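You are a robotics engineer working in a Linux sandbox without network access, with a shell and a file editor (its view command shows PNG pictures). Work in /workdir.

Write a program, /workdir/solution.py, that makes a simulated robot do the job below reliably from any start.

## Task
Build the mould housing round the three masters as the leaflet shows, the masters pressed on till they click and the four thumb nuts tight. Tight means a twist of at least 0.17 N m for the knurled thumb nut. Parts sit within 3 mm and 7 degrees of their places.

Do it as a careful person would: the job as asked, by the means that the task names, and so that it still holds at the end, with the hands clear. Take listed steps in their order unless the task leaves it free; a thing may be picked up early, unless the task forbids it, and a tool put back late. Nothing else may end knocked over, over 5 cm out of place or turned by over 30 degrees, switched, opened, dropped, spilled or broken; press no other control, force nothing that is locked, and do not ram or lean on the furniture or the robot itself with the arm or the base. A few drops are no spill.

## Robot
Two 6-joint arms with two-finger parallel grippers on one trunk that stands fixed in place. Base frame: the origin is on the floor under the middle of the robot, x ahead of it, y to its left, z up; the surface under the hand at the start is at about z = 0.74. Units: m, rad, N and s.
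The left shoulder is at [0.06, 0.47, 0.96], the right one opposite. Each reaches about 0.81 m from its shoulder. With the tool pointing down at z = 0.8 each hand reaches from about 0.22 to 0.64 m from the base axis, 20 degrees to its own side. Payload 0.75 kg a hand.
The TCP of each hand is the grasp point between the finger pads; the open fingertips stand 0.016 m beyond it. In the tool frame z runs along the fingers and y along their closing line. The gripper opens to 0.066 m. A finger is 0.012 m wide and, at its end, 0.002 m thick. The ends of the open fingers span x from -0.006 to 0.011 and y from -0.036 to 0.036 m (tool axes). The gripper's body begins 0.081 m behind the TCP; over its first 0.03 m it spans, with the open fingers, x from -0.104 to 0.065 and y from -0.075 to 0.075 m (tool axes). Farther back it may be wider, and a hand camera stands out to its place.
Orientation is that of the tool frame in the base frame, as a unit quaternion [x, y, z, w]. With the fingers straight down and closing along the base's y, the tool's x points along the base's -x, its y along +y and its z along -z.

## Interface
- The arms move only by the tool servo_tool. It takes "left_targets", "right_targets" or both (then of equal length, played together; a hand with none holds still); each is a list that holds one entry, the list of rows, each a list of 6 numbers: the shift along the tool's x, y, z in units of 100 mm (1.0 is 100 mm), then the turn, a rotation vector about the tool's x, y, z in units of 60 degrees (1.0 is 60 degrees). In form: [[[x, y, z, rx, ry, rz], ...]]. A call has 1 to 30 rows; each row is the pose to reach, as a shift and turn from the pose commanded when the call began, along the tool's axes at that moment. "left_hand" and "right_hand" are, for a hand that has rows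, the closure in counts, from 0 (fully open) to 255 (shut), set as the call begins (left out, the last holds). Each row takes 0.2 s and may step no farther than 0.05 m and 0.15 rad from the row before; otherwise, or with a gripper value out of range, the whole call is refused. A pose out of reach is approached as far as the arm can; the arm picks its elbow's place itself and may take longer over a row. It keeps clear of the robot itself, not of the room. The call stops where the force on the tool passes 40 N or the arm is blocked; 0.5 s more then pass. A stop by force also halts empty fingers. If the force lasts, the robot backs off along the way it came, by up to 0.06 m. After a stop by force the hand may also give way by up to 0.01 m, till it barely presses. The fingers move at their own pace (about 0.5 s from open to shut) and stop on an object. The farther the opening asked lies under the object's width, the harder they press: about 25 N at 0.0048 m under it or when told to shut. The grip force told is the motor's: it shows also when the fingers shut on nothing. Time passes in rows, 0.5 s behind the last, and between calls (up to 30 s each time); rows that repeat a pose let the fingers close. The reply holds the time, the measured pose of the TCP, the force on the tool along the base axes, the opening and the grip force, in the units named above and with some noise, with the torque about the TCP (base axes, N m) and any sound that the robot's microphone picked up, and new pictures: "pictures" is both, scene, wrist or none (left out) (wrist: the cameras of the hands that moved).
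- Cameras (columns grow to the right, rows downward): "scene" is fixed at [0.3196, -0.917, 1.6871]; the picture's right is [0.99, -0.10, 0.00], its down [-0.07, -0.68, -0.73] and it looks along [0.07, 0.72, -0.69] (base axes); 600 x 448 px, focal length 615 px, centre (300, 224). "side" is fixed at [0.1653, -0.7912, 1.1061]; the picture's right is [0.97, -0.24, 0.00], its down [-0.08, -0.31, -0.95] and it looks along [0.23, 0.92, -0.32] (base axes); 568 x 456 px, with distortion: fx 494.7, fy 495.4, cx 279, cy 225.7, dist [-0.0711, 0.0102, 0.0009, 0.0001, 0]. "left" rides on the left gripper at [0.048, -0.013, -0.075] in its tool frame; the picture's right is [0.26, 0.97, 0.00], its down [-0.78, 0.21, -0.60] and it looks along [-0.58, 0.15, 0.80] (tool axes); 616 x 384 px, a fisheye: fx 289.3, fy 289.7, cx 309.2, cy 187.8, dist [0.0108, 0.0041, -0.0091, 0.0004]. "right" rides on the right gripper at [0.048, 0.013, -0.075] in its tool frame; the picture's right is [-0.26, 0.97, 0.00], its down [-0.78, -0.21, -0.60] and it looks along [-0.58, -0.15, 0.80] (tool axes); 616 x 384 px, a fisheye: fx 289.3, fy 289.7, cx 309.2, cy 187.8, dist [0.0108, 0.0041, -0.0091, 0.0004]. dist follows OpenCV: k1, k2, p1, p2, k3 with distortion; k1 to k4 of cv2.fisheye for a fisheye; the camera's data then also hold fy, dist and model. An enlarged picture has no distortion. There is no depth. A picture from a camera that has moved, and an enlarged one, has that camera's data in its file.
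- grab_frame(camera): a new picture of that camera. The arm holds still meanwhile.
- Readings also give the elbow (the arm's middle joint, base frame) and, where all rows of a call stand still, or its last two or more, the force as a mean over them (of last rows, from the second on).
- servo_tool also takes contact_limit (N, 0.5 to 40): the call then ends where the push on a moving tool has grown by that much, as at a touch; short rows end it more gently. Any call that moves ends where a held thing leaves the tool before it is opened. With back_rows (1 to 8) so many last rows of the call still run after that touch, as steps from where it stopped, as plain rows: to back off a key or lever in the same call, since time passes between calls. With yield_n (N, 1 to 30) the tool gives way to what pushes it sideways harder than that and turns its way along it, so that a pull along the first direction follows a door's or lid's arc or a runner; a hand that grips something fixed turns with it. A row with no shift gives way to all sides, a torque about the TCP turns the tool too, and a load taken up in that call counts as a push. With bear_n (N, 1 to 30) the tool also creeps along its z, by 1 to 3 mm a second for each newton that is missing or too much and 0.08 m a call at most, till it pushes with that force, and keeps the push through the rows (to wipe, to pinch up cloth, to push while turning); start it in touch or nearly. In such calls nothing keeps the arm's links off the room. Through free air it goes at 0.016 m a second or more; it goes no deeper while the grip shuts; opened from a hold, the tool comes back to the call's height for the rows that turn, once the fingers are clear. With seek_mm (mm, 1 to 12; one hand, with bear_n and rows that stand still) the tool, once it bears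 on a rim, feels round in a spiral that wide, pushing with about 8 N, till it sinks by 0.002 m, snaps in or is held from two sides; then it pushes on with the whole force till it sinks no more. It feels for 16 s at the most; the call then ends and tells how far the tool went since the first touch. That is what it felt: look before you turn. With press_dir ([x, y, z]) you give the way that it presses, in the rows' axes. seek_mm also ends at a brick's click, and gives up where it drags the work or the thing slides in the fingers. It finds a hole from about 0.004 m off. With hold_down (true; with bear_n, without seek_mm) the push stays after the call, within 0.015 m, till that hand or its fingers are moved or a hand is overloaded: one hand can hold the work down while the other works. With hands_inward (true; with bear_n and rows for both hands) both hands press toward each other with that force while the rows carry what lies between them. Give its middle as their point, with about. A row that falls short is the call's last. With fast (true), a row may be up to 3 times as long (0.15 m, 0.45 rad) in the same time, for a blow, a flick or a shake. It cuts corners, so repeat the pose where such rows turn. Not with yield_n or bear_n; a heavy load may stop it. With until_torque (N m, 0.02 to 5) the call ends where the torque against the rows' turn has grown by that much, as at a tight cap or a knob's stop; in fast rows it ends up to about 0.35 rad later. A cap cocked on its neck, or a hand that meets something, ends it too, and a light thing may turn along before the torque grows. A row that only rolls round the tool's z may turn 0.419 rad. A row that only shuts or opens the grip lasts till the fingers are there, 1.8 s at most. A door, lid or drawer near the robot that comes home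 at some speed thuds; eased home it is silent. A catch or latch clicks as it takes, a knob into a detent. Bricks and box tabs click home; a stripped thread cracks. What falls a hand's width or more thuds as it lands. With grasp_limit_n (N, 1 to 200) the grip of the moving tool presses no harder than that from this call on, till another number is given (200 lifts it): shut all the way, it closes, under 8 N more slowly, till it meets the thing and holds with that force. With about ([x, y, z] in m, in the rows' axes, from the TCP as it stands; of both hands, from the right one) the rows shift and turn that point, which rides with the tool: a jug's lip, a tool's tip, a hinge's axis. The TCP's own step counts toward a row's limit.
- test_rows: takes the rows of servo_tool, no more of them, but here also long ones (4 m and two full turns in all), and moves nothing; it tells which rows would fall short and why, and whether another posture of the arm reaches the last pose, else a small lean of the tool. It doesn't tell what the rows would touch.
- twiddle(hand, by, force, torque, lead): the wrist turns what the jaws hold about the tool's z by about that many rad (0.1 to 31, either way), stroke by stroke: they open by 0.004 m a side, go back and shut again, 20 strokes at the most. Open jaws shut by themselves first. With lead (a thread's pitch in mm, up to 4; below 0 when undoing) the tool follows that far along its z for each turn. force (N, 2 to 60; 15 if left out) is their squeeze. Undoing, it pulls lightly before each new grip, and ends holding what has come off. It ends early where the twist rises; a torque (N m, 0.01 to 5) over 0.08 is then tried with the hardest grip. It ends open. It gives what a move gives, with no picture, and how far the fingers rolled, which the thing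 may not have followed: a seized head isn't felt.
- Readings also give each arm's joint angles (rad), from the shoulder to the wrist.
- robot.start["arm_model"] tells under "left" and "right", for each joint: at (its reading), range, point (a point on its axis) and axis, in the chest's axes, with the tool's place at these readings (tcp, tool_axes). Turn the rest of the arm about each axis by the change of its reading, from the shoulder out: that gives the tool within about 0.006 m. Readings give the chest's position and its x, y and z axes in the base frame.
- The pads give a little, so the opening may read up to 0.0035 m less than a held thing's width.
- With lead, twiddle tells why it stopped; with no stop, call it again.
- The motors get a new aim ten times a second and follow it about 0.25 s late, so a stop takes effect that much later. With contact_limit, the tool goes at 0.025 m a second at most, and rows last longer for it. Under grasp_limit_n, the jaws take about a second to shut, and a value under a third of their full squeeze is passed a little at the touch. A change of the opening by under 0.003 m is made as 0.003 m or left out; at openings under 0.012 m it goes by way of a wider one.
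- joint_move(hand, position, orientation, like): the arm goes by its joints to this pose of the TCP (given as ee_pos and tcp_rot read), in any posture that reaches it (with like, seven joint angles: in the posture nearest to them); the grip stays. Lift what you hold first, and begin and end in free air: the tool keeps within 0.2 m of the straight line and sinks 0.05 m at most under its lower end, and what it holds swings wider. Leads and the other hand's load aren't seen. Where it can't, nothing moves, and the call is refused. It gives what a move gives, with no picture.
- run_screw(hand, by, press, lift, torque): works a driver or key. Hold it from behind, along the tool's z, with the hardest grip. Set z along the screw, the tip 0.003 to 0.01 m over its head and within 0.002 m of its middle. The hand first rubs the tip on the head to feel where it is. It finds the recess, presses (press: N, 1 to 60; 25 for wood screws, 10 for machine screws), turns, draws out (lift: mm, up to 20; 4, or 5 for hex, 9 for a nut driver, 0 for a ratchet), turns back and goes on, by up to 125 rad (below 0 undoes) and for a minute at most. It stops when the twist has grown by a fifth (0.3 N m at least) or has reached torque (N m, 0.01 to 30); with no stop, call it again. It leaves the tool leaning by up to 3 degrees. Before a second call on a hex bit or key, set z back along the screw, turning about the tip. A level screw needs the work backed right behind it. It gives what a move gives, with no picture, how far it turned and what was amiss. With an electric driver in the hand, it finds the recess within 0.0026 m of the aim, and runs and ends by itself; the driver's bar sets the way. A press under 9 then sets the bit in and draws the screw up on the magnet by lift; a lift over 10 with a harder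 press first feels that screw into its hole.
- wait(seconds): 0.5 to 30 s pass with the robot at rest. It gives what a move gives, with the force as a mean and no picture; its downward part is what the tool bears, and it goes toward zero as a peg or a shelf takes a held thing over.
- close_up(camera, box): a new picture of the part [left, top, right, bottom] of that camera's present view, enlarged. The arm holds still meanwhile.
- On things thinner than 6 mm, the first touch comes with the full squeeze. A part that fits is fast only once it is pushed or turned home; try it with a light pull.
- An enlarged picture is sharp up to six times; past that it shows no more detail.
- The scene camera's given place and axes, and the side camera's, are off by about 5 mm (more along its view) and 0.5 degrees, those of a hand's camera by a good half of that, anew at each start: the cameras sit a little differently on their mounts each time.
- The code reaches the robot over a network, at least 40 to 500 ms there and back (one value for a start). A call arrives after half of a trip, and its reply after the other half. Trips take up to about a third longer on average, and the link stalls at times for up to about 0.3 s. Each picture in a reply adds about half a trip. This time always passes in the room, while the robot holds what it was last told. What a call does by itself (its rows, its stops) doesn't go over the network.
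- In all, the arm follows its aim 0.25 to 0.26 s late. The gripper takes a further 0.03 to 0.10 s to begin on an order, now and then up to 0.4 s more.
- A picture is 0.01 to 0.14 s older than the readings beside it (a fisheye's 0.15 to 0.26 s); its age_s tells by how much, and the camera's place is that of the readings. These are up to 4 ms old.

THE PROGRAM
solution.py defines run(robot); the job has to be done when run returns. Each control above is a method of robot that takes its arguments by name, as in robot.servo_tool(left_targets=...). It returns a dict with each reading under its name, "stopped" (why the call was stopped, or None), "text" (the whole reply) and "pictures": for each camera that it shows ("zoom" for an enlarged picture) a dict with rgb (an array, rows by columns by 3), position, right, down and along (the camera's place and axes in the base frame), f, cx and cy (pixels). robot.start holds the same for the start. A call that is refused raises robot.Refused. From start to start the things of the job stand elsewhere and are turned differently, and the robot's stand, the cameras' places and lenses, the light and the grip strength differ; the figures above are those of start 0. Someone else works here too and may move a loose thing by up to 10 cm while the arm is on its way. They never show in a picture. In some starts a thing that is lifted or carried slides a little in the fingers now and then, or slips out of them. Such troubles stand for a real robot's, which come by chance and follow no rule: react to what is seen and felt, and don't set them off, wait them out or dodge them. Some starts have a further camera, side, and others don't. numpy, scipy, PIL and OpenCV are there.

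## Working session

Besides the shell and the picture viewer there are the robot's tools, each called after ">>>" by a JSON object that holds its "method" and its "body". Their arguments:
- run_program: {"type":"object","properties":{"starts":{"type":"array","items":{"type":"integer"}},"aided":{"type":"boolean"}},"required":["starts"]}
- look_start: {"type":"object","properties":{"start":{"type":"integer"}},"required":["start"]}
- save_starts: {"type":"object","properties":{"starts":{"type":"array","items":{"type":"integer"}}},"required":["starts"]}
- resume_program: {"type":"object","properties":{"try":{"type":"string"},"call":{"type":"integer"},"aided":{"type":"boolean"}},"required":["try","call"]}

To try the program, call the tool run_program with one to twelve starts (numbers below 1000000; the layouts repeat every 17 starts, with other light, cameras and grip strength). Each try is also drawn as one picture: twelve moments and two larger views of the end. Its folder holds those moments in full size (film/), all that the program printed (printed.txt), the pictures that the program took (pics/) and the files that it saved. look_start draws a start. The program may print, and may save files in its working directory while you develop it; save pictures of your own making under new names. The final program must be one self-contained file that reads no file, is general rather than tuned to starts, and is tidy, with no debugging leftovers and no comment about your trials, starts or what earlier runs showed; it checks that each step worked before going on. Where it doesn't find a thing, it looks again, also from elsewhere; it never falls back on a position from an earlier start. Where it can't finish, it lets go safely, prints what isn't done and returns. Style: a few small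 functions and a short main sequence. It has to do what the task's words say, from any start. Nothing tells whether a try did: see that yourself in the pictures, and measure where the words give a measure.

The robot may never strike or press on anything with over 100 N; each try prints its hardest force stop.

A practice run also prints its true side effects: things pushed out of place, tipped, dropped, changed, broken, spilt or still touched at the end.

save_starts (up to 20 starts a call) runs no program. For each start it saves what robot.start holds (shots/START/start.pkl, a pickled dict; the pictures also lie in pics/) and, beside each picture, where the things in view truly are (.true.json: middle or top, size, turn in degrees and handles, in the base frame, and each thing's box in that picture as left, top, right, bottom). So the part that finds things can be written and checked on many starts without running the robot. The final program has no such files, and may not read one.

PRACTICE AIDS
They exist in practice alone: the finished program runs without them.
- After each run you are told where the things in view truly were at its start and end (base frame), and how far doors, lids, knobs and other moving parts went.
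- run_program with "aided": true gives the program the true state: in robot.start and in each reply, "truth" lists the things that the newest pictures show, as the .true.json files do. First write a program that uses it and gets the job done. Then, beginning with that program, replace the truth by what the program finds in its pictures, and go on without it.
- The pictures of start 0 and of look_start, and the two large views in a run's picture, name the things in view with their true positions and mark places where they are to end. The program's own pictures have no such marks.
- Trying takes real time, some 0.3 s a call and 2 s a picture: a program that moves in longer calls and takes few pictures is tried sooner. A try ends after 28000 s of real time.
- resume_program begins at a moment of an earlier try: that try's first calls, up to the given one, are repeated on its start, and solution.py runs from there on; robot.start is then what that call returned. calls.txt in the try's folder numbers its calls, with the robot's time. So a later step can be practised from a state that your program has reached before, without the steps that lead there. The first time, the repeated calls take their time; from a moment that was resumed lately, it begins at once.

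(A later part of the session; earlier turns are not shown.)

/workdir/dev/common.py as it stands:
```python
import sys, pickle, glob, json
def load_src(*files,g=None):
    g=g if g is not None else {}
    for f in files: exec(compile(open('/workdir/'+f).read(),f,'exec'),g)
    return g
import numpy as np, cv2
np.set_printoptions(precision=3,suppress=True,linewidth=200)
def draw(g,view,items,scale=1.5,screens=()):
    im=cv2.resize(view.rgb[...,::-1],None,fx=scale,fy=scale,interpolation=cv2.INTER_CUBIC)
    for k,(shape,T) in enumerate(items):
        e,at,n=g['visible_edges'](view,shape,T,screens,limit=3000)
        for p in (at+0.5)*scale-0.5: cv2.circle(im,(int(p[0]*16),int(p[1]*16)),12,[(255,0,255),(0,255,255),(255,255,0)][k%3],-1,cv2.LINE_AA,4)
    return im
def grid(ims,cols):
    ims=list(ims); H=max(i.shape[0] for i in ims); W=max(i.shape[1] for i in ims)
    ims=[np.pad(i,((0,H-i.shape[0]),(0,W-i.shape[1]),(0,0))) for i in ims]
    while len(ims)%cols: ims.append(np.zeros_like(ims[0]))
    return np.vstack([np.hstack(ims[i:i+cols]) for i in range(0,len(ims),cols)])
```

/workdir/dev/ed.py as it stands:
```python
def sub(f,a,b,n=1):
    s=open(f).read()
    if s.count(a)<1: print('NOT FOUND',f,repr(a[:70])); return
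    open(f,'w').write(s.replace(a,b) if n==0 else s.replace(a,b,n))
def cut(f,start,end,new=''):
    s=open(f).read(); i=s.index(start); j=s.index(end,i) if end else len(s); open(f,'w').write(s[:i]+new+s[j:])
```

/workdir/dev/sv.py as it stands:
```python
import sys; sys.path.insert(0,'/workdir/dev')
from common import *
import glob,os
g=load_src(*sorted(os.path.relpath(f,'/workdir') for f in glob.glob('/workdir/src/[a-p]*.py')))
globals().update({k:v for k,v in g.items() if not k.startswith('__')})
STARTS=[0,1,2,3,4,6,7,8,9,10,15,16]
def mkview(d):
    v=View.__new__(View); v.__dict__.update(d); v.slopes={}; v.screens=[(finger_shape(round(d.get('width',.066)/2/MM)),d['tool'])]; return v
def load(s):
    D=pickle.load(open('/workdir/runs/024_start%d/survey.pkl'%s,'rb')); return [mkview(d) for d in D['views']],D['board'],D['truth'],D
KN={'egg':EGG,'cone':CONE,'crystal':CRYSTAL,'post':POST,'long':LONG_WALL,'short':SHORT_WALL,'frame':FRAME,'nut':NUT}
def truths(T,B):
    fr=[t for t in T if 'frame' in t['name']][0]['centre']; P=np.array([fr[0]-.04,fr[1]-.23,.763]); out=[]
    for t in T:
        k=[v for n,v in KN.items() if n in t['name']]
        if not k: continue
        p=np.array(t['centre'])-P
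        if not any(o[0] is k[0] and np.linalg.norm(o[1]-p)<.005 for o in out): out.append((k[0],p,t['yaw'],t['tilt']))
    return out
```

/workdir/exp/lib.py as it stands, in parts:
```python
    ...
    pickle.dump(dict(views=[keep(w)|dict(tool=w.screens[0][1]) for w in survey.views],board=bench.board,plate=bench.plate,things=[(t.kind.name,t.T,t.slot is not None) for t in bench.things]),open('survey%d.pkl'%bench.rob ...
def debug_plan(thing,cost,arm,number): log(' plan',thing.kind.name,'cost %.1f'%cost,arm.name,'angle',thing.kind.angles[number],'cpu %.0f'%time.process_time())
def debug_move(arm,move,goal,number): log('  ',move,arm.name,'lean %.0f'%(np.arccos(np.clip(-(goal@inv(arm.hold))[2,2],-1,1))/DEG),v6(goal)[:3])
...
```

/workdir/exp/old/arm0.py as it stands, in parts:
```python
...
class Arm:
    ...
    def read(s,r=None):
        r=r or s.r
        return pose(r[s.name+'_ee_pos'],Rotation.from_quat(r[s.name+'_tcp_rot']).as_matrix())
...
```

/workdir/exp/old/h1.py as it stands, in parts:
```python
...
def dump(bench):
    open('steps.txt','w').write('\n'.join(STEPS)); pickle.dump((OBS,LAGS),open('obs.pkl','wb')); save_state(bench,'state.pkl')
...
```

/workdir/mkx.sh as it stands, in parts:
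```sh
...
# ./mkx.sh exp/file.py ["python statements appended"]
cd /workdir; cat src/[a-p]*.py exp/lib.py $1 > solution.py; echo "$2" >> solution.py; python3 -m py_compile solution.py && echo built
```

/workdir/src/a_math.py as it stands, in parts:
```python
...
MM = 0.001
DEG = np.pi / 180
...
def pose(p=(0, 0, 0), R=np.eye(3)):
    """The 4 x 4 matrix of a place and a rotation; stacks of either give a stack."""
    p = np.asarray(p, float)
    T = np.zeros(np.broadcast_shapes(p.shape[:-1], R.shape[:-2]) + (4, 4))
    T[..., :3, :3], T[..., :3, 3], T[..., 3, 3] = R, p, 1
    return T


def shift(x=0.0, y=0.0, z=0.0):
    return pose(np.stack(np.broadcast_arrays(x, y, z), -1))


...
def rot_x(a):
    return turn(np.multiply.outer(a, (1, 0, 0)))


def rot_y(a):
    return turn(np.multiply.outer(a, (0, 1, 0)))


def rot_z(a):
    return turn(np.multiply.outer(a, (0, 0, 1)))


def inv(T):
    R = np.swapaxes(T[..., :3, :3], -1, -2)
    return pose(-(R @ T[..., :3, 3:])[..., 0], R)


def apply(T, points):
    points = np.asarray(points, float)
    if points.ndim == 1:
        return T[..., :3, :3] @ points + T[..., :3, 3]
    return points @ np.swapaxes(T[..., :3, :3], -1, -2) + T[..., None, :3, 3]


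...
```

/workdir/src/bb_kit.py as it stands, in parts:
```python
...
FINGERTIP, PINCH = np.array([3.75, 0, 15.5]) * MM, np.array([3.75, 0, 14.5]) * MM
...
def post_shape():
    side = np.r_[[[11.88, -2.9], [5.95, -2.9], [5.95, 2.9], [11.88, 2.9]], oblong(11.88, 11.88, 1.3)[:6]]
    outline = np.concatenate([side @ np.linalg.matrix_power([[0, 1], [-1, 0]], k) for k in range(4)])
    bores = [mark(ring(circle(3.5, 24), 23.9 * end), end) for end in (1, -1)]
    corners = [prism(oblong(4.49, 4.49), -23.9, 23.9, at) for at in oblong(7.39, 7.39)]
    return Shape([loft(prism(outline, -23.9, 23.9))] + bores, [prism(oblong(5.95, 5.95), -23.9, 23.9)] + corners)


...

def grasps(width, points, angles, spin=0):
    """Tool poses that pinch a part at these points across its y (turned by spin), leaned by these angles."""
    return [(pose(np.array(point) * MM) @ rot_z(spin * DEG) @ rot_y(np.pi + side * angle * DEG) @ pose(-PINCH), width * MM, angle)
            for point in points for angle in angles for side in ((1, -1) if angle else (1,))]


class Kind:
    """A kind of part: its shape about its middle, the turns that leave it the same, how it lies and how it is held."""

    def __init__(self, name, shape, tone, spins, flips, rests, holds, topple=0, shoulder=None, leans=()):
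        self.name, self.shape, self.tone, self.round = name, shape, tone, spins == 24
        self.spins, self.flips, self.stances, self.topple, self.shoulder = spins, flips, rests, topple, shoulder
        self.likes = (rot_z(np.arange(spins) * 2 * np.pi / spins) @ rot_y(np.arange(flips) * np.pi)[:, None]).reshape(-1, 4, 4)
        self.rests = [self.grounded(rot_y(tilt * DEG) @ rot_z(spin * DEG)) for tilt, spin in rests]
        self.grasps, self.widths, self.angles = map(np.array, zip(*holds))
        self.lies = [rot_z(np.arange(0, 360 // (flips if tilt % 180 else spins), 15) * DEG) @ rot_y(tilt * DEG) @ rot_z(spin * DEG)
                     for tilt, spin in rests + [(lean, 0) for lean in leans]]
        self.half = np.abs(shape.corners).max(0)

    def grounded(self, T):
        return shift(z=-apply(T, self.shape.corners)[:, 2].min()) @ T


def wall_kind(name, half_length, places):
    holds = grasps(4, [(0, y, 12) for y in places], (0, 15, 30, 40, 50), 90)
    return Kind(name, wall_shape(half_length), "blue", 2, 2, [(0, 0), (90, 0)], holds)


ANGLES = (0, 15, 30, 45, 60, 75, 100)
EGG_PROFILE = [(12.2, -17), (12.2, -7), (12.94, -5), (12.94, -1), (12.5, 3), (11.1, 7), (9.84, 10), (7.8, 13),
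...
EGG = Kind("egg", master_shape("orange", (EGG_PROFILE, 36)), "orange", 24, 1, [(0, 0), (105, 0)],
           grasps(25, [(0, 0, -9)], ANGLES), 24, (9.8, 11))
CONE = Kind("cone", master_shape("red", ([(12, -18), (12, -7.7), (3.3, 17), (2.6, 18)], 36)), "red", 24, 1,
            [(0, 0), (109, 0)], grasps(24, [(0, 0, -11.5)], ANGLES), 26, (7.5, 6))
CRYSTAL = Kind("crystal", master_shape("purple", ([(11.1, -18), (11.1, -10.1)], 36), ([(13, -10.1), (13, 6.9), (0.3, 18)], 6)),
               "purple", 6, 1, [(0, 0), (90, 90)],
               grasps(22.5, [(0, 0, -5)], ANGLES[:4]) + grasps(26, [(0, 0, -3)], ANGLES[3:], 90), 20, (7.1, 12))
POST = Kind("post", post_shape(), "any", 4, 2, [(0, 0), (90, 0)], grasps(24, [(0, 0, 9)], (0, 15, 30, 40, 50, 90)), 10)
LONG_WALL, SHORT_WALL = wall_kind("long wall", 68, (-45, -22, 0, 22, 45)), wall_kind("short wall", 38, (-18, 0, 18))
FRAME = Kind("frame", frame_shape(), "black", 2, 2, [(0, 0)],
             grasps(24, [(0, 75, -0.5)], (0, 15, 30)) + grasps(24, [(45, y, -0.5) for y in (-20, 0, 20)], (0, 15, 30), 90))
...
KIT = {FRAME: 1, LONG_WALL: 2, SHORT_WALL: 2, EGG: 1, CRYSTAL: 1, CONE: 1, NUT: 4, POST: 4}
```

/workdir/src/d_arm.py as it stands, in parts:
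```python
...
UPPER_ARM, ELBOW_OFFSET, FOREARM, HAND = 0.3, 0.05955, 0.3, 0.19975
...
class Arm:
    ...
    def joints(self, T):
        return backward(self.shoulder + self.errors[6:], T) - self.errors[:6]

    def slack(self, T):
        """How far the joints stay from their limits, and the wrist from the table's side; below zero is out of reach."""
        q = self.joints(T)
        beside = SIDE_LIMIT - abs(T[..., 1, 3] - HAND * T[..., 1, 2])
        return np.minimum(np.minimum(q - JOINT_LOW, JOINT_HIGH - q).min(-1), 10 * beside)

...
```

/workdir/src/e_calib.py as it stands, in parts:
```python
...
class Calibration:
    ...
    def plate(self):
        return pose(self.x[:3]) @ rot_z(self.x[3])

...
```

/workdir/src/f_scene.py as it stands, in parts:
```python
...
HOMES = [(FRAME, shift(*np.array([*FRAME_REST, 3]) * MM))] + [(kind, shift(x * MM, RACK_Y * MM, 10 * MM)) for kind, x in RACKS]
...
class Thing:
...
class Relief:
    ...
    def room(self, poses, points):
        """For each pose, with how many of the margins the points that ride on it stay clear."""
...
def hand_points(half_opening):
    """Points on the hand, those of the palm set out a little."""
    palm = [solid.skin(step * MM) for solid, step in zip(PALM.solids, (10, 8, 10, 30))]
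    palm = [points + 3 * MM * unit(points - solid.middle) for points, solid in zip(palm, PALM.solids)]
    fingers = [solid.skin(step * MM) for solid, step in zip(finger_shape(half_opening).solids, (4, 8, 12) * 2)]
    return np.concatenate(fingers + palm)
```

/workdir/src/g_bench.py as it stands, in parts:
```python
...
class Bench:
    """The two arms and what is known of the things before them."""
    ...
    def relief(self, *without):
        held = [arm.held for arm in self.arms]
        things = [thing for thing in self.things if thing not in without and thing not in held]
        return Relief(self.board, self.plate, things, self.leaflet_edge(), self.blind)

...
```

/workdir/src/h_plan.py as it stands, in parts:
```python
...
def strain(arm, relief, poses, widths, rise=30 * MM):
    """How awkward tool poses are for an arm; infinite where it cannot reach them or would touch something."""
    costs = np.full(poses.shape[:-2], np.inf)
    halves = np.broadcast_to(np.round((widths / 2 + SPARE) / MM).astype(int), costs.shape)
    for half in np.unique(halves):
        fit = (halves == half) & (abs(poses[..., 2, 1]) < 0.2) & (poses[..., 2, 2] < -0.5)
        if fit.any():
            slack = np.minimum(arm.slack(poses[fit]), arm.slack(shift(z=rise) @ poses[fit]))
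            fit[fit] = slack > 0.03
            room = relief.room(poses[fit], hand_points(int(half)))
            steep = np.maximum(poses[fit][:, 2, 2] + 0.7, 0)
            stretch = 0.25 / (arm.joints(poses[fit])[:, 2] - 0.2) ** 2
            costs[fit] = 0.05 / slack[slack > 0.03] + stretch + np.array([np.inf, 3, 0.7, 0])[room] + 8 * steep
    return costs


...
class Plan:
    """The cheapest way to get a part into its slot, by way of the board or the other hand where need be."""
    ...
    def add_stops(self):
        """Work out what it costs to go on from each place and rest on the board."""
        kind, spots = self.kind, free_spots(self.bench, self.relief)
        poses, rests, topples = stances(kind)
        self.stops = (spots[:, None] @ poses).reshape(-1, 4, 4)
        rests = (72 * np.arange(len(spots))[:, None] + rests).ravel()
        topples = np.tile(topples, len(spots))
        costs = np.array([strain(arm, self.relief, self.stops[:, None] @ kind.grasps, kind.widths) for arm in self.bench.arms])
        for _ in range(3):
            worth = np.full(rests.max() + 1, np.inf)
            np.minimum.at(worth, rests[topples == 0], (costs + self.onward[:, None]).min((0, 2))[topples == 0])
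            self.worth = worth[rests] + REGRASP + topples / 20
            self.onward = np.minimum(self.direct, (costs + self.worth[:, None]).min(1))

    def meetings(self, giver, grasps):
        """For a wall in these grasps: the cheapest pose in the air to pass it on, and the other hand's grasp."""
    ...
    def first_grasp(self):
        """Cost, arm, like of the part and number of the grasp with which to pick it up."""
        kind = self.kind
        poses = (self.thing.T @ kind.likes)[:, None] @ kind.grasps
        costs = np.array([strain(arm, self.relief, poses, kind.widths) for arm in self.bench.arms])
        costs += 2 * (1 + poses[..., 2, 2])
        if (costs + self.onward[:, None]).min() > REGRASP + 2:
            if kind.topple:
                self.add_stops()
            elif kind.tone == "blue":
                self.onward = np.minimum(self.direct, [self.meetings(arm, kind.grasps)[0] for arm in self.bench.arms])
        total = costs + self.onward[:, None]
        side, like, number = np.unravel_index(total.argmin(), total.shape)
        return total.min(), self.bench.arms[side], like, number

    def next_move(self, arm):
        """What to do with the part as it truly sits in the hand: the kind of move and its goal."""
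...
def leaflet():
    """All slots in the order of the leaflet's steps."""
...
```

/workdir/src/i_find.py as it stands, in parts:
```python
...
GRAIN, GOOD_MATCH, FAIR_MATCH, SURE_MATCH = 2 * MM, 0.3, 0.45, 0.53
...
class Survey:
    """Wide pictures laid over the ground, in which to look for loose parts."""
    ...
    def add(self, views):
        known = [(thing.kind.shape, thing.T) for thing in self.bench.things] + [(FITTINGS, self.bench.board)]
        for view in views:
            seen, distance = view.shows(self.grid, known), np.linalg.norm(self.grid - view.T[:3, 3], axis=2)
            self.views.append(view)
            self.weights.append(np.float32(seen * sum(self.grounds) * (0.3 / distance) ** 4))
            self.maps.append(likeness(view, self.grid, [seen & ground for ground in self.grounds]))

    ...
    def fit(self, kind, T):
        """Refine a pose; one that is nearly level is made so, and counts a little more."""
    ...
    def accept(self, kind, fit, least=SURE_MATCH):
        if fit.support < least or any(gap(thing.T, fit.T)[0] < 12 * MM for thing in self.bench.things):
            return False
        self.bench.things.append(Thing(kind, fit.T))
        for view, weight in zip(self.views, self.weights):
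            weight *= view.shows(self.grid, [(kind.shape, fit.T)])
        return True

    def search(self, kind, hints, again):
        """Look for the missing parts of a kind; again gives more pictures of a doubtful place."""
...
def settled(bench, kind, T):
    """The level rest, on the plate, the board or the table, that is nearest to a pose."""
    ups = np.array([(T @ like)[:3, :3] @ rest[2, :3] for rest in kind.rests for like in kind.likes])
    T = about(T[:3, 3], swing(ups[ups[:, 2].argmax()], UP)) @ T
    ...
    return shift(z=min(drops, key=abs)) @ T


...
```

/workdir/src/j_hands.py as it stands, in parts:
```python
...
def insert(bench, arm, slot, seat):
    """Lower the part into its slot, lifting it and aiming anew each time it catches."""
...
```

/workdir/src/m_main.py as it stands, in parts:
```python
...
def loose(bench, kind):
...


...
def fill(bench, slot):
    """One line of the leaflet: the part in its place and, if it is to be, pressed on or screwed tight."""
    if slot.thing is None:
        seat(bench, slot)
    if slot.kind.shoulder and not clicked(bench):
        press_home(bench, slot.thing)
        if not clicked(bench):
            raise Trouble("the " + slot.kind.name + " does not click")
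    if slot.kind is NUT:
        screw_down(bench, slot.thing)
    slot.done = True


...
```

```bash
cd /workdir; cat > dev/mk_layouts.py <<'EOF'
exec(open('/workdir/dev/sv.py').read())
f='/workdir/out/layouts.pkl'; L=pickle.load(open(f,'rb')) if os.path.exists(f) else {}
for a in sys.argv[1:]:
    if '_' in a:
        D=pickle.load(open(sorted(glob.glob('/workdir/runs/%s/survey*.pkl'%a),key=os.path.getmtime)[0],'rb')); L[int(a.split('start')[1])]=(D['board'],[t[:2] for t in D['things']])
    else:
        V,B,T,D=load(int(a)); b=Bench.__new__(Bench); b.board=b.plate=B; b.things=[]; b.arms=[]; b.blind=False; S=Survey(b); S.add(V)
        for kind,T0 in HOMES: S.accept(kind,S.fit(kind,B@T0),FAIR_MATCH)
        for kind in KIT: S.search(kind,[],lambda p:[])
        L[int(a)]=(B,[(t.kind.name,t.T) for t in b.things])
pickle.dump(L,open(f,'wb')); print({k:len(v[1]) for k,v in L.items()})
EOF
(python3 dev/mk_layouts.py 1 2 4 6 7 9 15 025_start0 025_start3 025_start8 025_start10 025_start11 025_start16) ; cat > dev/t_seq.py <<'EOF'
exec(open('/workdir/dev/sv.py').read())
import time
L=pickle.load(open('/workdir/out/layouts.pkl','rb')); K={k.name:k for k in KIT}
class R: start=pickle.load(open('/workdir/shots/5/start.pkl','rb'))
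def mkbench(s):
    b=Bench(R); b.board=b.plate=L[s][0]; b.blind=False; b.things=[Thing(K[n],T) for n,T in L[s][1]]
    for a in b.arms: a.reply=dict(a.reply)
    return b
def rel(bench,T):
    R=inv(bench.board)@T; return np.r_[R[:3,3]*1000,np.arccos(np.clip(R[2,2],-1,1))/DEG,np.arctan2(*(R[1::-1,2] if abs(R[2,2])<.9 else R[1::-1,0]))/DEG].round().astype(int).tolist()
def sim(b,slot):
    ts=loose(b,slot.kind); t=ts[0] if len(ts)==1 else min(ts,key=lambda t:Plan(b,t,slot).first_grasp()[0]); out=''; first=None
    for it in range(5):
        p=Plan(b,t,slot); c,a,l,n=p.first_grasp(); first=first or c
        if c==np.inf: out+=' INF%s'%rel(b,t.T); break
        a.hold=inv(t.kind.grasps[n]); a.reply[a.name+'_width']=t.kind.widths[n]-.0015; out+=a.name[0]+str(t.kind.angles[n])
        try: m,g=p.next_move(a)
        except Trouble as e: out+=' STUCK'; break
        if m=='pass': out+='>'; break
        if m=='seat': break
        t.T=settled(b,t.kind,g); out+='.'
    else: out+=' LOOP'
    t.T=b.plate@slot.T; t.slot=slot
    return '%s %.0f %s'%(t.kind.name[:4],first,out)
if __name__=='__main__':
  for s in (map(int,sys.argv[1:]) if sys.argv[1:] else sorted(L)):
    b=mkbench(s); t0=time.time(); print(s,' | '.join(sim(b,slot) for slot in leaflet()),'%.0fs'%(time.time()-t0),flush=True)
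EOF
(python3 dev/t_seq.py 0 1 2 3 4 6 7 > out/a.txt 2>&1 &  python3 dev/t_seq.py 8 9 10 11 15 16 > out/b.txt 2>&1; wait); cat out/a.txt out/b.txt
```

```text
{1: 16, 2: 16, 4: 16, 6: 16, 7: 16, 9: 16, 15: 16, 0: 16, 3: 16, 8: 16, 10: 16, 11: 16, 16: 16}
0 egg 7 l60.l15 | crys 6 r45.l15 | cone 8 l75.l15 | post 4 r40 | post 1 l15 | post 1 l15 | post 5 l50 | long 4 r40 | long 2 r15 | shor 5 r15> | shor 1 r15 | fram 2 l0 | nut 2 r15 | nut 2 l30 | nut 1 r15 | nut 3 r30 17s
1 egg 7 l60.l0 | crys 8 l75.l15 | cone 1 l15 | post 4 l40 | post 1 l15 | post 1 l15 | post 0 l0 | long 4 r30 | long 2 r15 | shor 5 r15> | shor 1 r15 | fram 2 l0 | nut 1 r15 | nut 1 l15 | nut 1 r15 | nut 3 l30 9s
2 egg 6 l45 | crys 1 l0 | cone 7 l60.l15 | post 2 l30 | post 1 l0 | post 1 l15 | post 0 l0 | long 7 r30> | long 7 r40> | shor 3 l30 | shor 6 r15> | fram 2 l0 | nut 2 l30 | nut 6 r15.l15 | nut 3 r30 | nut inf  INF[114, 13, -6, 0, -2] 17s
3 egg 1 l15 | crys 7 r45.l15 | cone 12 r100.r60 | post 7 l15.r30 | post 4 l40 | post 5 l50 | post 7 l90.l40 | long 8 r15> | long 3 r30 | shor 6 r15> | shor 2 r30 | fram 2 l15 | nut 2 r30 | nut 4 l40 | nut 1 r15 | nut 4 r40 20s
4 egg 10 l100.l60.l0 | crys 1 l0 | cone 7 l75.l15 | post 2 l30 | post 2 l30 | post 4 l50 | post inf  INF[159, 243, -11, 90, 160] | long 6 r15> | long 3 r30 | shor 4 l40 | shor 2 r30 | fram 1 l0 | nut 2 l30 | nut 5 l40 | nut 1 r15 | nut 6 r50 17s
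6 egg 1 l15 | crys 10 r100.l45.l15 | cone 1 l15 | post 2 r30 | post 1 l15 | post 1 l15 | post 5 l50 | long 4 r30 | long 2 r15 | shor 5 r15> | shor 1 r15 | fram 2 l0 | nut 1 r15 | nut 1 l15 | nut 1 r15 | nut 3 r30 8s
7 egg 10 r100.r60.l15 | crys 1 l15 | cone 9 l75.l15 | post 4 l40 | post 1 l15 | post 1 l15 | post 0 l0 | long 4 r40 | long 2 r15 | shor 5 r15> | shor 1 r15 | fram 2 l0 | nut 2 r15 | nut 1 l15 | nut 1 r15 | nut 3 r30 9s
8 egg 7 l75.l15 | crys 6 l45.l15 | cone 11 l75.l15 | post 2 r30 | post 1 l15 | post 1 r15 | post 5 l50 | long 4 r40 | long 2 r15 | shor 5 r15> | shor 1 r15 | fram 2 l0 | nut 2 r15 | nut 2 l30 | nut 1 r15 | nut inf  INF[132, 81, -11, 90, -169] 19s
9 egg 11 r100.r60.l0 | crys 7 l45.l15 | cone 8 l60.l15 | post 2 r30 | post 1 l15 | post 1 l15 | post 4 l50 | long 4 r40 | long 2 r15 | shor 5 r15> | shor 1 r15 | fram 2 l0 | nut 2 r15 | nut 1 l15 | nut 1 r15 | nut 4 r40 13s
10 egg 8 r60.l15 | crys 9 r45.l15 | cone 4 l30 | post inf  INF[-205, 147, 1, 0, 69] | post 2 l30 | post 3 l30 | post 4 l40 | long inf  INF[25, -225, 10, 0, 0] | long inf  INF[80, -225, 10, 0, 0] | shor 6 r15> | shor 11 r15> | fram 2 l15 | nut 4 l40 | nut 4 l40 | nut 2 r30 | nut 6 r30.l15 16s
11 egg inf  INF[-120, -21, 1, 105, -177] | crys 1 l15 | cone 8 l60.l15 | post 6 l15.r30 | post 1 l15 | post 5 l50 | post 4 l50 | long 4 r30 | long 2 r15 | shor 5 r15> | shor 1 r15 | fram 2 l0 | nut 1 r15 | nut 1 l15 | nut 1 r15 | nut 3 r30 16s
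15 egg 7 l75.l15 | crys 7 l60.l15 | cone 1 l15 | post 3 r30 | post 1 l15 | post 1 l15 | post 9 l50 | long 4 r40 | long 2 r15 | shor 5 r15> | shor 1 r15 | fram 2 l0 | nut 2 r15 | nut 1 l15 | nut 1 r15 | nut 4 r30 14s
16 egg 1 l15 | crys 2 l15 | cone inf  INF[-93, -91, -3, 109, -63] | post inf  INF[-147, 237, 12, 0, 14] | post 2 l15 | post 2 l30 | post 4 l40 | long inf  INF[25, -225, 10, 0, 0] | long inf  INF[80, -225, 10, 0, 0] | shor 6 r15> | shor 9 r15> | fram 2 l15 | nut 4 l40 | nut 6 r15.l30 | nut 8 r130.l40 | nut inf  INF[95, 39, -6, 0, 3] 21s
```

```bash
cd /workdir; python3 - <<'EOF'
import sys; sys.path.insert(0,'dev')
from ed import *
cut('src/bb_kit.py','def grasps(width','class Kind:','''def grasps(width, points, angles, spin=0, roll=0, risk=0):
    """Tool poses that pinch a part at these points across its y (turned by spin and roll), leaned by these angles."""
    turned = rot_z(spin * DEG) @ rot_x(roll * DEG)
    return [(pose(np.array(point) * MM) @ turned @ rot_y(np.pi + side * angle * DEG) @ pose(-PINCH), width * MM, risk)
            for point in points for angle in angles for side in ((1, -1) if angle % 180 else (1,))]


''')
sub('src/bb_kit.py','self.grasps, self.widths, self.angles =','self.grasps, self.widths, self.risks =')
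sub('src/bb_kit.py','topple=0, shoulder=None, leans=()','topple=0, leans=()')
sub('src/bb_kit.py','self.spins, self.flips, self.stances, self.topple, self.shoulder = spins, flips, rests, topple, shoulder','self.spins, self.flips, self.stances, self.topple = spins, flips, rests, topple')
sub('src/bb_kit.py','(0, 15, 30, 40, 50), 90)','(0, 15, 30, 40, 50, 60, 68), 90)')
sub('src/bb_kit.py','ANGLES = (0, 15, 30, 45, 60, 75, 100)','ANGLES = (0, 15, 30, 45, 60, 75, 90, 105, 120, 140)')
sub('src/bb_kit.py','ANGLES), 24, (9.8, 11))','ANGLES), 24)')
sub('src/bb_kit.py','ANGLES), 26, (7.5, 6))','ANGLES), 26)')
sub('src/bb_kit.py','''grasps(22.5, [(0, 0, -5)], ANGLES[:4]) + grasps(26, [(0, 0, -3)], ANGLES[3:], 90), 20, (7.1, 12))''','''grasps(22.5, [(0, 0, -5)], ANGLES[:-1]) + grasps(26, [(0, 0, -3)], ANGLES[3:], 90), 20)''')
sub('src/bb_kit.py','''POST = Kind("post", post_shape(), "any", 4, 2, [(0, 0), (90, 0)], grasps(24, [(0, 0, 9)], (0, 15, 30, 40, 50, 90)), 10)''',
'''POST = Kind("post", post_shape(), "any", 4, 2, [(0, 0), (90, 0)],
            grasps(24, [(0, 0, 9)], (0, 15, 30, 40, 50, 60, 75, 90)) + grasps(32.6, [(0, 0, 9)], (30, 40, 50), 45, risk=3)
            + grasps(48, [(0, 0, 0)], (0, 15, 30, 45), roll=90, risk=1), 10)''')
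sub('src/bb_kit.py','(-45, -22, 0, 22, 45)), wall_kind("short wall", 38, (-18, 0, 18))','(-52, -26, 0, 26, 52)), wall_kind("short wall", 38, (-20, 0, 20))')
sub('src/bb_kit.py','KIT = {','MASTERS = EGG, CRYSTAL, CONE\nKIT = {')
sub('src/m_main.py','if slot.kind.shoulder and','if slot.kind in MASTERS and')
sub('src/h_plan.py','(abs(poses[..., 2, 1]) < 0.2) & (poses[..., 2, 2] < -0.5)','(abs(poses[..., 2, 1]) < 0.55) & (poses[..., 2, 2] < -0.3)')
sub('src/h_plan.py','''            steep = np.maximum(poses[fit][:, 2, 2] + 0.7, 0)
''','''            steep = np.maximum(poses[fit][:, 2, 2] + 0.7, 0) + poses[fit][:, 2, 1] ** 2
''')
sub('src/h_plan.py','costs += 2 * (1 + poses[..., 2, 2])','costs += 2 * (1 + poses[..., 2, 2]) + kind.risks')
sub('src/h_plan.py','np.minimum.at(worth, rests[topples == 0], (costs + self.onward[:, None])','np.minimum.at(worth, rests[topples == 0], (costs + kind.risks + self.onward[:, None])')
sub('exp/lib.py',"'angle',thing.kind.angles[number],","'angle %.0f w %.0f'%(np.arccos(-thing.kind.grasps[number][2,2])/DEG,thing.kind.widths[number]/MM),")
sub('dev/t_seq.py',"out+=a.name[0]+str(t.kind.angles[n])","out+=a.name[0]+'%.0f'%(np.arccos(-t.kind.grasps[n][2,2])/DEG)+'*'*int(t.kind.risks[n]>0)")
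EOF
grep -n "grasps(0" src/*.py; (python3 dev/t_seq.py 2 3 4 8 > out/a.txt 2>&1 &  python3 dev/t_seq.py 10 11 16 > out/b.txt 2>&1; wait); cat out/a.txt out/b.txt
```

```text
src/k_nuts.py:18:    for grasp, _, lean in grasps(0, [(0, 0, 0.5)], (0, 15, 30, 40, 50, 60)):
2 egg 6 l45 | crys 1 l0 | cone 7 l60.l15 | post 2 l30 | post 1 l0 | post 1 l15 | post 0 l0 | long 6 r30> | long 6 r40> | shor 3 l30 | shor 6 r15> | fram 2 l0 | nut 2 l30 | nut 6 r15.l15 | nut 3 r30 | nut inf  INF[114, 13, -6, 0, -2] 24s
3 egg 1 l15 | crys 7 r45.l15 | cone 9 r75.r30 | post 7 l40* | post 4 l40 | post 5 l50 | post 7 l90.l40 | long 8 r0> | long 3 r30 | shor 6 r15> | shor 2 r30 | fram 2 l15 | nut 2 r30 | nut 4 l40 | nut 1 r15 | nut 4 r40 29s
4 egg 7 l60.l0 | crys 1 l0 | cone 7 l75.l15 | post 2 l30 | post 2 l30 | post 4 l50 | post 6 l60.l0 | long 6 r15> | long 3 r30 | shor 4 l40 | shor 2 r30 | fram 1 l0 | nut 2 l30 | nut 5 l40 | nut 1 r15 | nut 6 r50 20s
8 egg 7 l75.l15 | crys 6 l45.l15 | cone 10 l75.l15 | post 2 r30 | post 1 l15 | post 1 r15 | post 5 l50 | long 4 r40 | long 2 r15 | shor 5 r15> | shor 1 r15 | fram 2 l0 | nut 2 r15 | nut 2 l30 | nut 1 r15 | nut 13 l90.l40 16s
10 egg 8 r60.l15 | crys 9 r45.l15 | cone 4 l30 | post 8 l40* | post 2 l30 | post 3 l30 | post 4 l40 | long inf  INF[25, -225, 10, 0, 0] | long inf  INF[80, -225, 10, 0, 0] | shor 6 r15> | shor 11 r15> | fram 2 l15 | nut 4 l40 | nut 4 l40 | nut 2 r30 | nut 6 r30.l15 31s
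11 egg 8 l60.l15 | crys 1 l15 | cone 8 l60.l15 | post 6 l30* | post 1 l15 | post 5 l50 | post 4 l50 | long 4 r30 | long 2 r15 | shor 5 r15> | shor 1 r15 | fram 2 l0 | nut 1 r15 | nut 1 l15 | nut 1 r15 | nut 3 r30 23s
16 egg 1 l15 | crys 2 l15 | cone 11 r75.l30 | post 7 l40* | post 2 l15 | post 2 l30 | post 4 l40 | long 13 r30> | long inf  INF[80, -225, 10, 0, 0] | shor 6 r15> | shor 9 r15> | fram 2 l15 | nut 4 l40 | nut 6 r15.l30 | nut 8 r130.l40 | nut inf  INF[95, 39, -6, 0, 3] 26s
```

```bash
cd /workdir; python3 - <<'EOF'
import sys; sys.path.insert(0,'dev')
from ed import *
sub('src/k_nuts.py','''    for grasp, _, lean in grasps(0, [(0, 0, 0.5)], (0, 15, 30, 40, 50, 60)):
''','''    for grasp, _, _ in grasps(0, [(0, 0, 0.5)], (0, 15, 30, 40, 50, 60)):
        lean = round(np.arccos(-grasp[2, 2]) / DEG)
''')
EOF
cat > dev/t_w.py <<'EOF'
__name__='x'; exec(open('/workdir/dev/t_seq.py').read())
np.set_printoptions(precision=2,suppress=True,linewidth=200)
s=int(sys.argv[1]); b=mkbench(s); S=leaflet()
for sl in S[:7]:
    t=loose(b,sl.kind)[0]; t.T=b.plate@sl.T; t.slot=sl
k=LONG_WALL; ang=np.round(np.degrees(np.arctan2(k.grasps[:,1,2],-k.grasps[:,2,2]))).astype(int); pl=np.round(apply(k.grasps,PINCH)[:,1]*1000).astype(int)
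def show(tag,arm,poses,rel_,rise):
    q=arm.joints(poses); sl=np.minimum(arm.slack(poses),arm.slack(shift(z=rise)@poses)); room=rel_.room(poses,hand_points(8))
    print(tag,arm.name,[(int(pl[i%len(pl)]),int(ang[i%len(pl)]),round(float(sl[i]),2),int(room[i])) for i in np.argsort(-sl)[:14] if sl[i]>-.1])
for t in loose(b,k):
    r=b.relief(t); P=(t.T@k.likes[:2,None]@k.grasps).reshape(-1,4,4); show('pick %s'%rel(b,t.T),b.arms[1],P,r,.03)
for sl in S[7:9]:
    P=(b.plate@sl.T@k.likes[:2,None]@k.grasps).reshape(-1,4,4)
    for a in b.arms: show('seat %s'%rel(b,b.plate@sl.T),a,P,r,.057)
    for t in loose(b,k):
        p=Plan(b,t,sl); print(p.direct.min(1),[p.meetings(a,k.grasps)[0].min() for a in b.arms])
EOF
python3 dev/t_w.py 10
```

```text
pick [25, -225, 10, 0, 0] right [(52, -30, 0.23, 3), (-52, 30, 0.23, 3), (-52, 40, 0.23, 3), (52, -40, 0.23, 3), (-52, 50, 0.2, 3), (-26, 40, 0.2, 3), (26, -40, 0.2, 3), (26, -30, 0.19, 3), (52, -50, 0.19, 3), (-26, 30, 0.19, 3), (52, -15, 0.18, 3), (-26, 50, 0.18, 3), (26, -50, 0.17, 3), (-52, 15, 0.17, 3)]
pick [80, -225, 10, 0, 0] right [(-52, 50, -0.09, 3), (52, -50, -0.1, 3)]
seat [45, 0, 22, 0, 0] left [(-52, 50, 0.03, 0), (52, -50, 0.03, 0), (52, -40, 0.02, 0), (-52, 40, 0.01, 0), (-52, 60, 0.0, 0), (52, -60, -0.01, 0), (26, -50, -0.03, 0), (-26, 50, -0.03, 2), (-52, 68, -0.04, 0), (-26, 60, -0.04, 0), (26, -60, -0.05, 0), (52, -68, -0.06, 0), (26, -40, -0.07, 3), (-26, 68, -0.08, 0)]
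seat [45, 0, 22, 0, 0] right []
[inf inf] [np.float64(inf), np.float64(inf)]
[inf inf] [np.float64(inf), np.float64(inf)]
seat [-45, 0, 22, 0, 0] left [(52, -30, 0.39, 0), (-52, 40, 0.39, 0), (-52, 30, 0.39, 0), (52, -40, 0.39, 0), (-52, 50, 0.37, 0), (52, -50, 0.36, 0), (-26, 40, 0.36, 3), (26, -40, 0.36, 3), (26, -30, 0.35, 3), (-26, 30, 0.35, 3), (52, -15, 0.34, 0), (-26, 50, 0.34, 2), (-52, 15, 0.33, 0), (26, -50, 0.33, 0)]
seat [-45, 0, 22, 0, 0] right [(52, -50, 0.1, 0), (-52, 50, 0.1, 0), (-52, 60, 0.09, 0), (52, -60, 0.09, 0), (-52, 68, 0.06, 0), (52, -40, 0.06, 0), (52, -68, 0.05, 0), (-52, 40, 0.04, 0), (-26, 60, 0.02, 0), (26, -60, 0.02, 0), (26, -50, 0.01, 0), (-26, 68, -0.0, 0), (-26, 50, -0.0, 2), (26, -68, -0.01, 0)]
[1.1 inf] [np.float64(inf), np.float64(5.661278087808007)]
[1.1 inf] [np.float64(inf), np.float64(5.661278087808007)]
```

```bash
cd /workdir; python3 - <<'EOF'
__name__='x'; exec(open('/workdir/dev/t_seq.py').read())
for s in sorted(L): print(s,(L[s][0][:3,3]*1000).round(1),np.degrees(np.arctan2(L[s][0][1,0],L[s][0][0,0])).round(2))
import json
for s in range(17):
    T=json.load(open('/workdir/shots/%d/pics/000_scene.true.json'%s)); T=T if isinstance(T,list) else T.get('things',T)
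    print(s,[t.get('centre') or t.get('middle') for t in T if 'frame' in t['name']],end='; ')
b=mkbench(10); a=b.arms[0]; print(a.shoulder)
k=LONG_WALL; S=leaflet()
for g in k.grasps:
    T=b.plate@S[7].T@g
    if abs(apply(g,PINCH)[1]-.026)<.001: print((T[:3,3]*1000).round(),((T[:3,3]-HAND*T[:3,2]-a.shoulder)*1000).round(),a.joints(T).round(2),a.joints(shift(z=.057)@T).round(2))
EOF
```

```text
0 [469.2  41.  763.1] 0.05
1 [468.9  40.  762.3] -0.1
2 [521.  139.6 762.6] -0.19
3 [521.5  35.1 760.7] -0.4
4 [468.5  91.6 762.6] 0.54
6 [463.2  42.  762.1] -0.06
7 [468.5  43.5 762.2] 0.09
8 [473.8  41.6 763.5] -0.01
9 [473.5  43.4 762.5] -0.01
10 [573.1  81.9 762.1] -0.66
11 [478.5  31.7 762.6] -1.09
15 [471.6  41.4 762.6] -0.06
16 [571.3  93.6 761.9] 0.25
0 [[0.51, 0.27, 0.766]]; 1 [[0.51, 0.27, 0.766]]; 2 [[0.56, 0.37, 0.766]]; 3 [[0.56, 0.27, 0.766]]; 4 [[0.51, 0.32, 0.766]]; 5 [[0.51, 0.27, 0.766]]; 6 [[0.51, 0.27, 0.766]]; 7 [[0.51, 0.27, 0.766]]; 8 [[0.51, 0.27, 0.766]]; 9 [[0.51, 0.27, 0.766]]; 10 [[0.61, 0.32, 0.766]]; 11 [[0.51, 0.27, 0.766]]; 12 [[0.51, 0.32, 0.766]]; 13 [[0.51, 0.27, 0.766]]; 14 [[0.51, 0.32, 0.766]]; 15 [[0.51, 0.27, 0.766]]; 16 [[0.61, 0.32, 0.766]]; [0.06 0.47 0.96]
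[618. 111. 811.] [ 558. -359.   50.] [-0.57  1.3   0.2   0.    1.65 -2.13] [-0.57  1.21  0.2   0.    1.73 -2.13]
[618. 115. 809.] [ 559. -304.   42.] [-0.5   1.31  0.2  -0.23  1.51 -2.06] [-0.5   1.22  0.2  -0.23  1.6  -2.08]
[618. 107. 811.] [ 558. -414.   44.] [-0.64  1.31  0.2   0.22  1.79 -2.17] [-0.64  1.23  0.2   0.22  1.86 -2.15]
[619. 118. 807.] [ 560. -252.   20.] [-0.42  1.34  0.2  -0.48  1.4  -1.95] [-0.42  1.25  0.2  -0.48  1.48 -1.99]
[618. 103. 811.] [ 557. -467.   24.] [-0.7   1.34  0.2   0.42  1.92 -2.17] [-0.7   1.26  0.2   0.44  1.99 -2.14]
[619. 120. 805.] [ 560. -222.   -2.] [-0.38  1.27  0.41 -0.68  1.25 -1.78] [-0.38  1.23  0.31 -0.66  1.37 -1.88]
[618. 101. 810.] [ 557. -497.    3.] [-0.73  1.37  0.2   0.56  2.01 -2.16] [-0.73  1.3   0.2   0.59  2.07 -2.11]
[619. 121. 803.] [ 560. -196.  -29.] [-0.34  1.23  0.59 -0.91  1.17 -1.58] [-0.34  1.13  0.59 -0.88  1.23 -1.66]
[618.  99. 808.] [ 557. -524.  -23.] [-0.76  1.41  0.2   0.71  2.09 -2.13] [-0.76  1.33  0.2   0.74  2.15 -2.07]
[619. 122. 800.] [ 561. -175.  -60.] [-0.3   1.25  0.65 -1.13  1.16 -1.41] [-0.3   1.13  0.69 -1.1   1.19 -1.48]
[618.  97. 807.] [ 556. -546.  -54.] [-0.78  1.44  0.2   0.86  2.17 -2.08] [-0.78  1.37  0.2   0.9   2.22 -2.01]
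[619. 122. 798.] [ 561. -163.  -87.] [-0.28  1.3   0.65 -1.29  1.19 -1.3 ] [-0.28  1.16  0.73 -1.27  1.21 -1.36]
[618.  95. 805.] [ 556. -560.  -80.] [-0.79  1.48  0.2   0.99  2.23 -2.04] [-0.79  1.4   0.2   1.03  2.26 -1.96]
```

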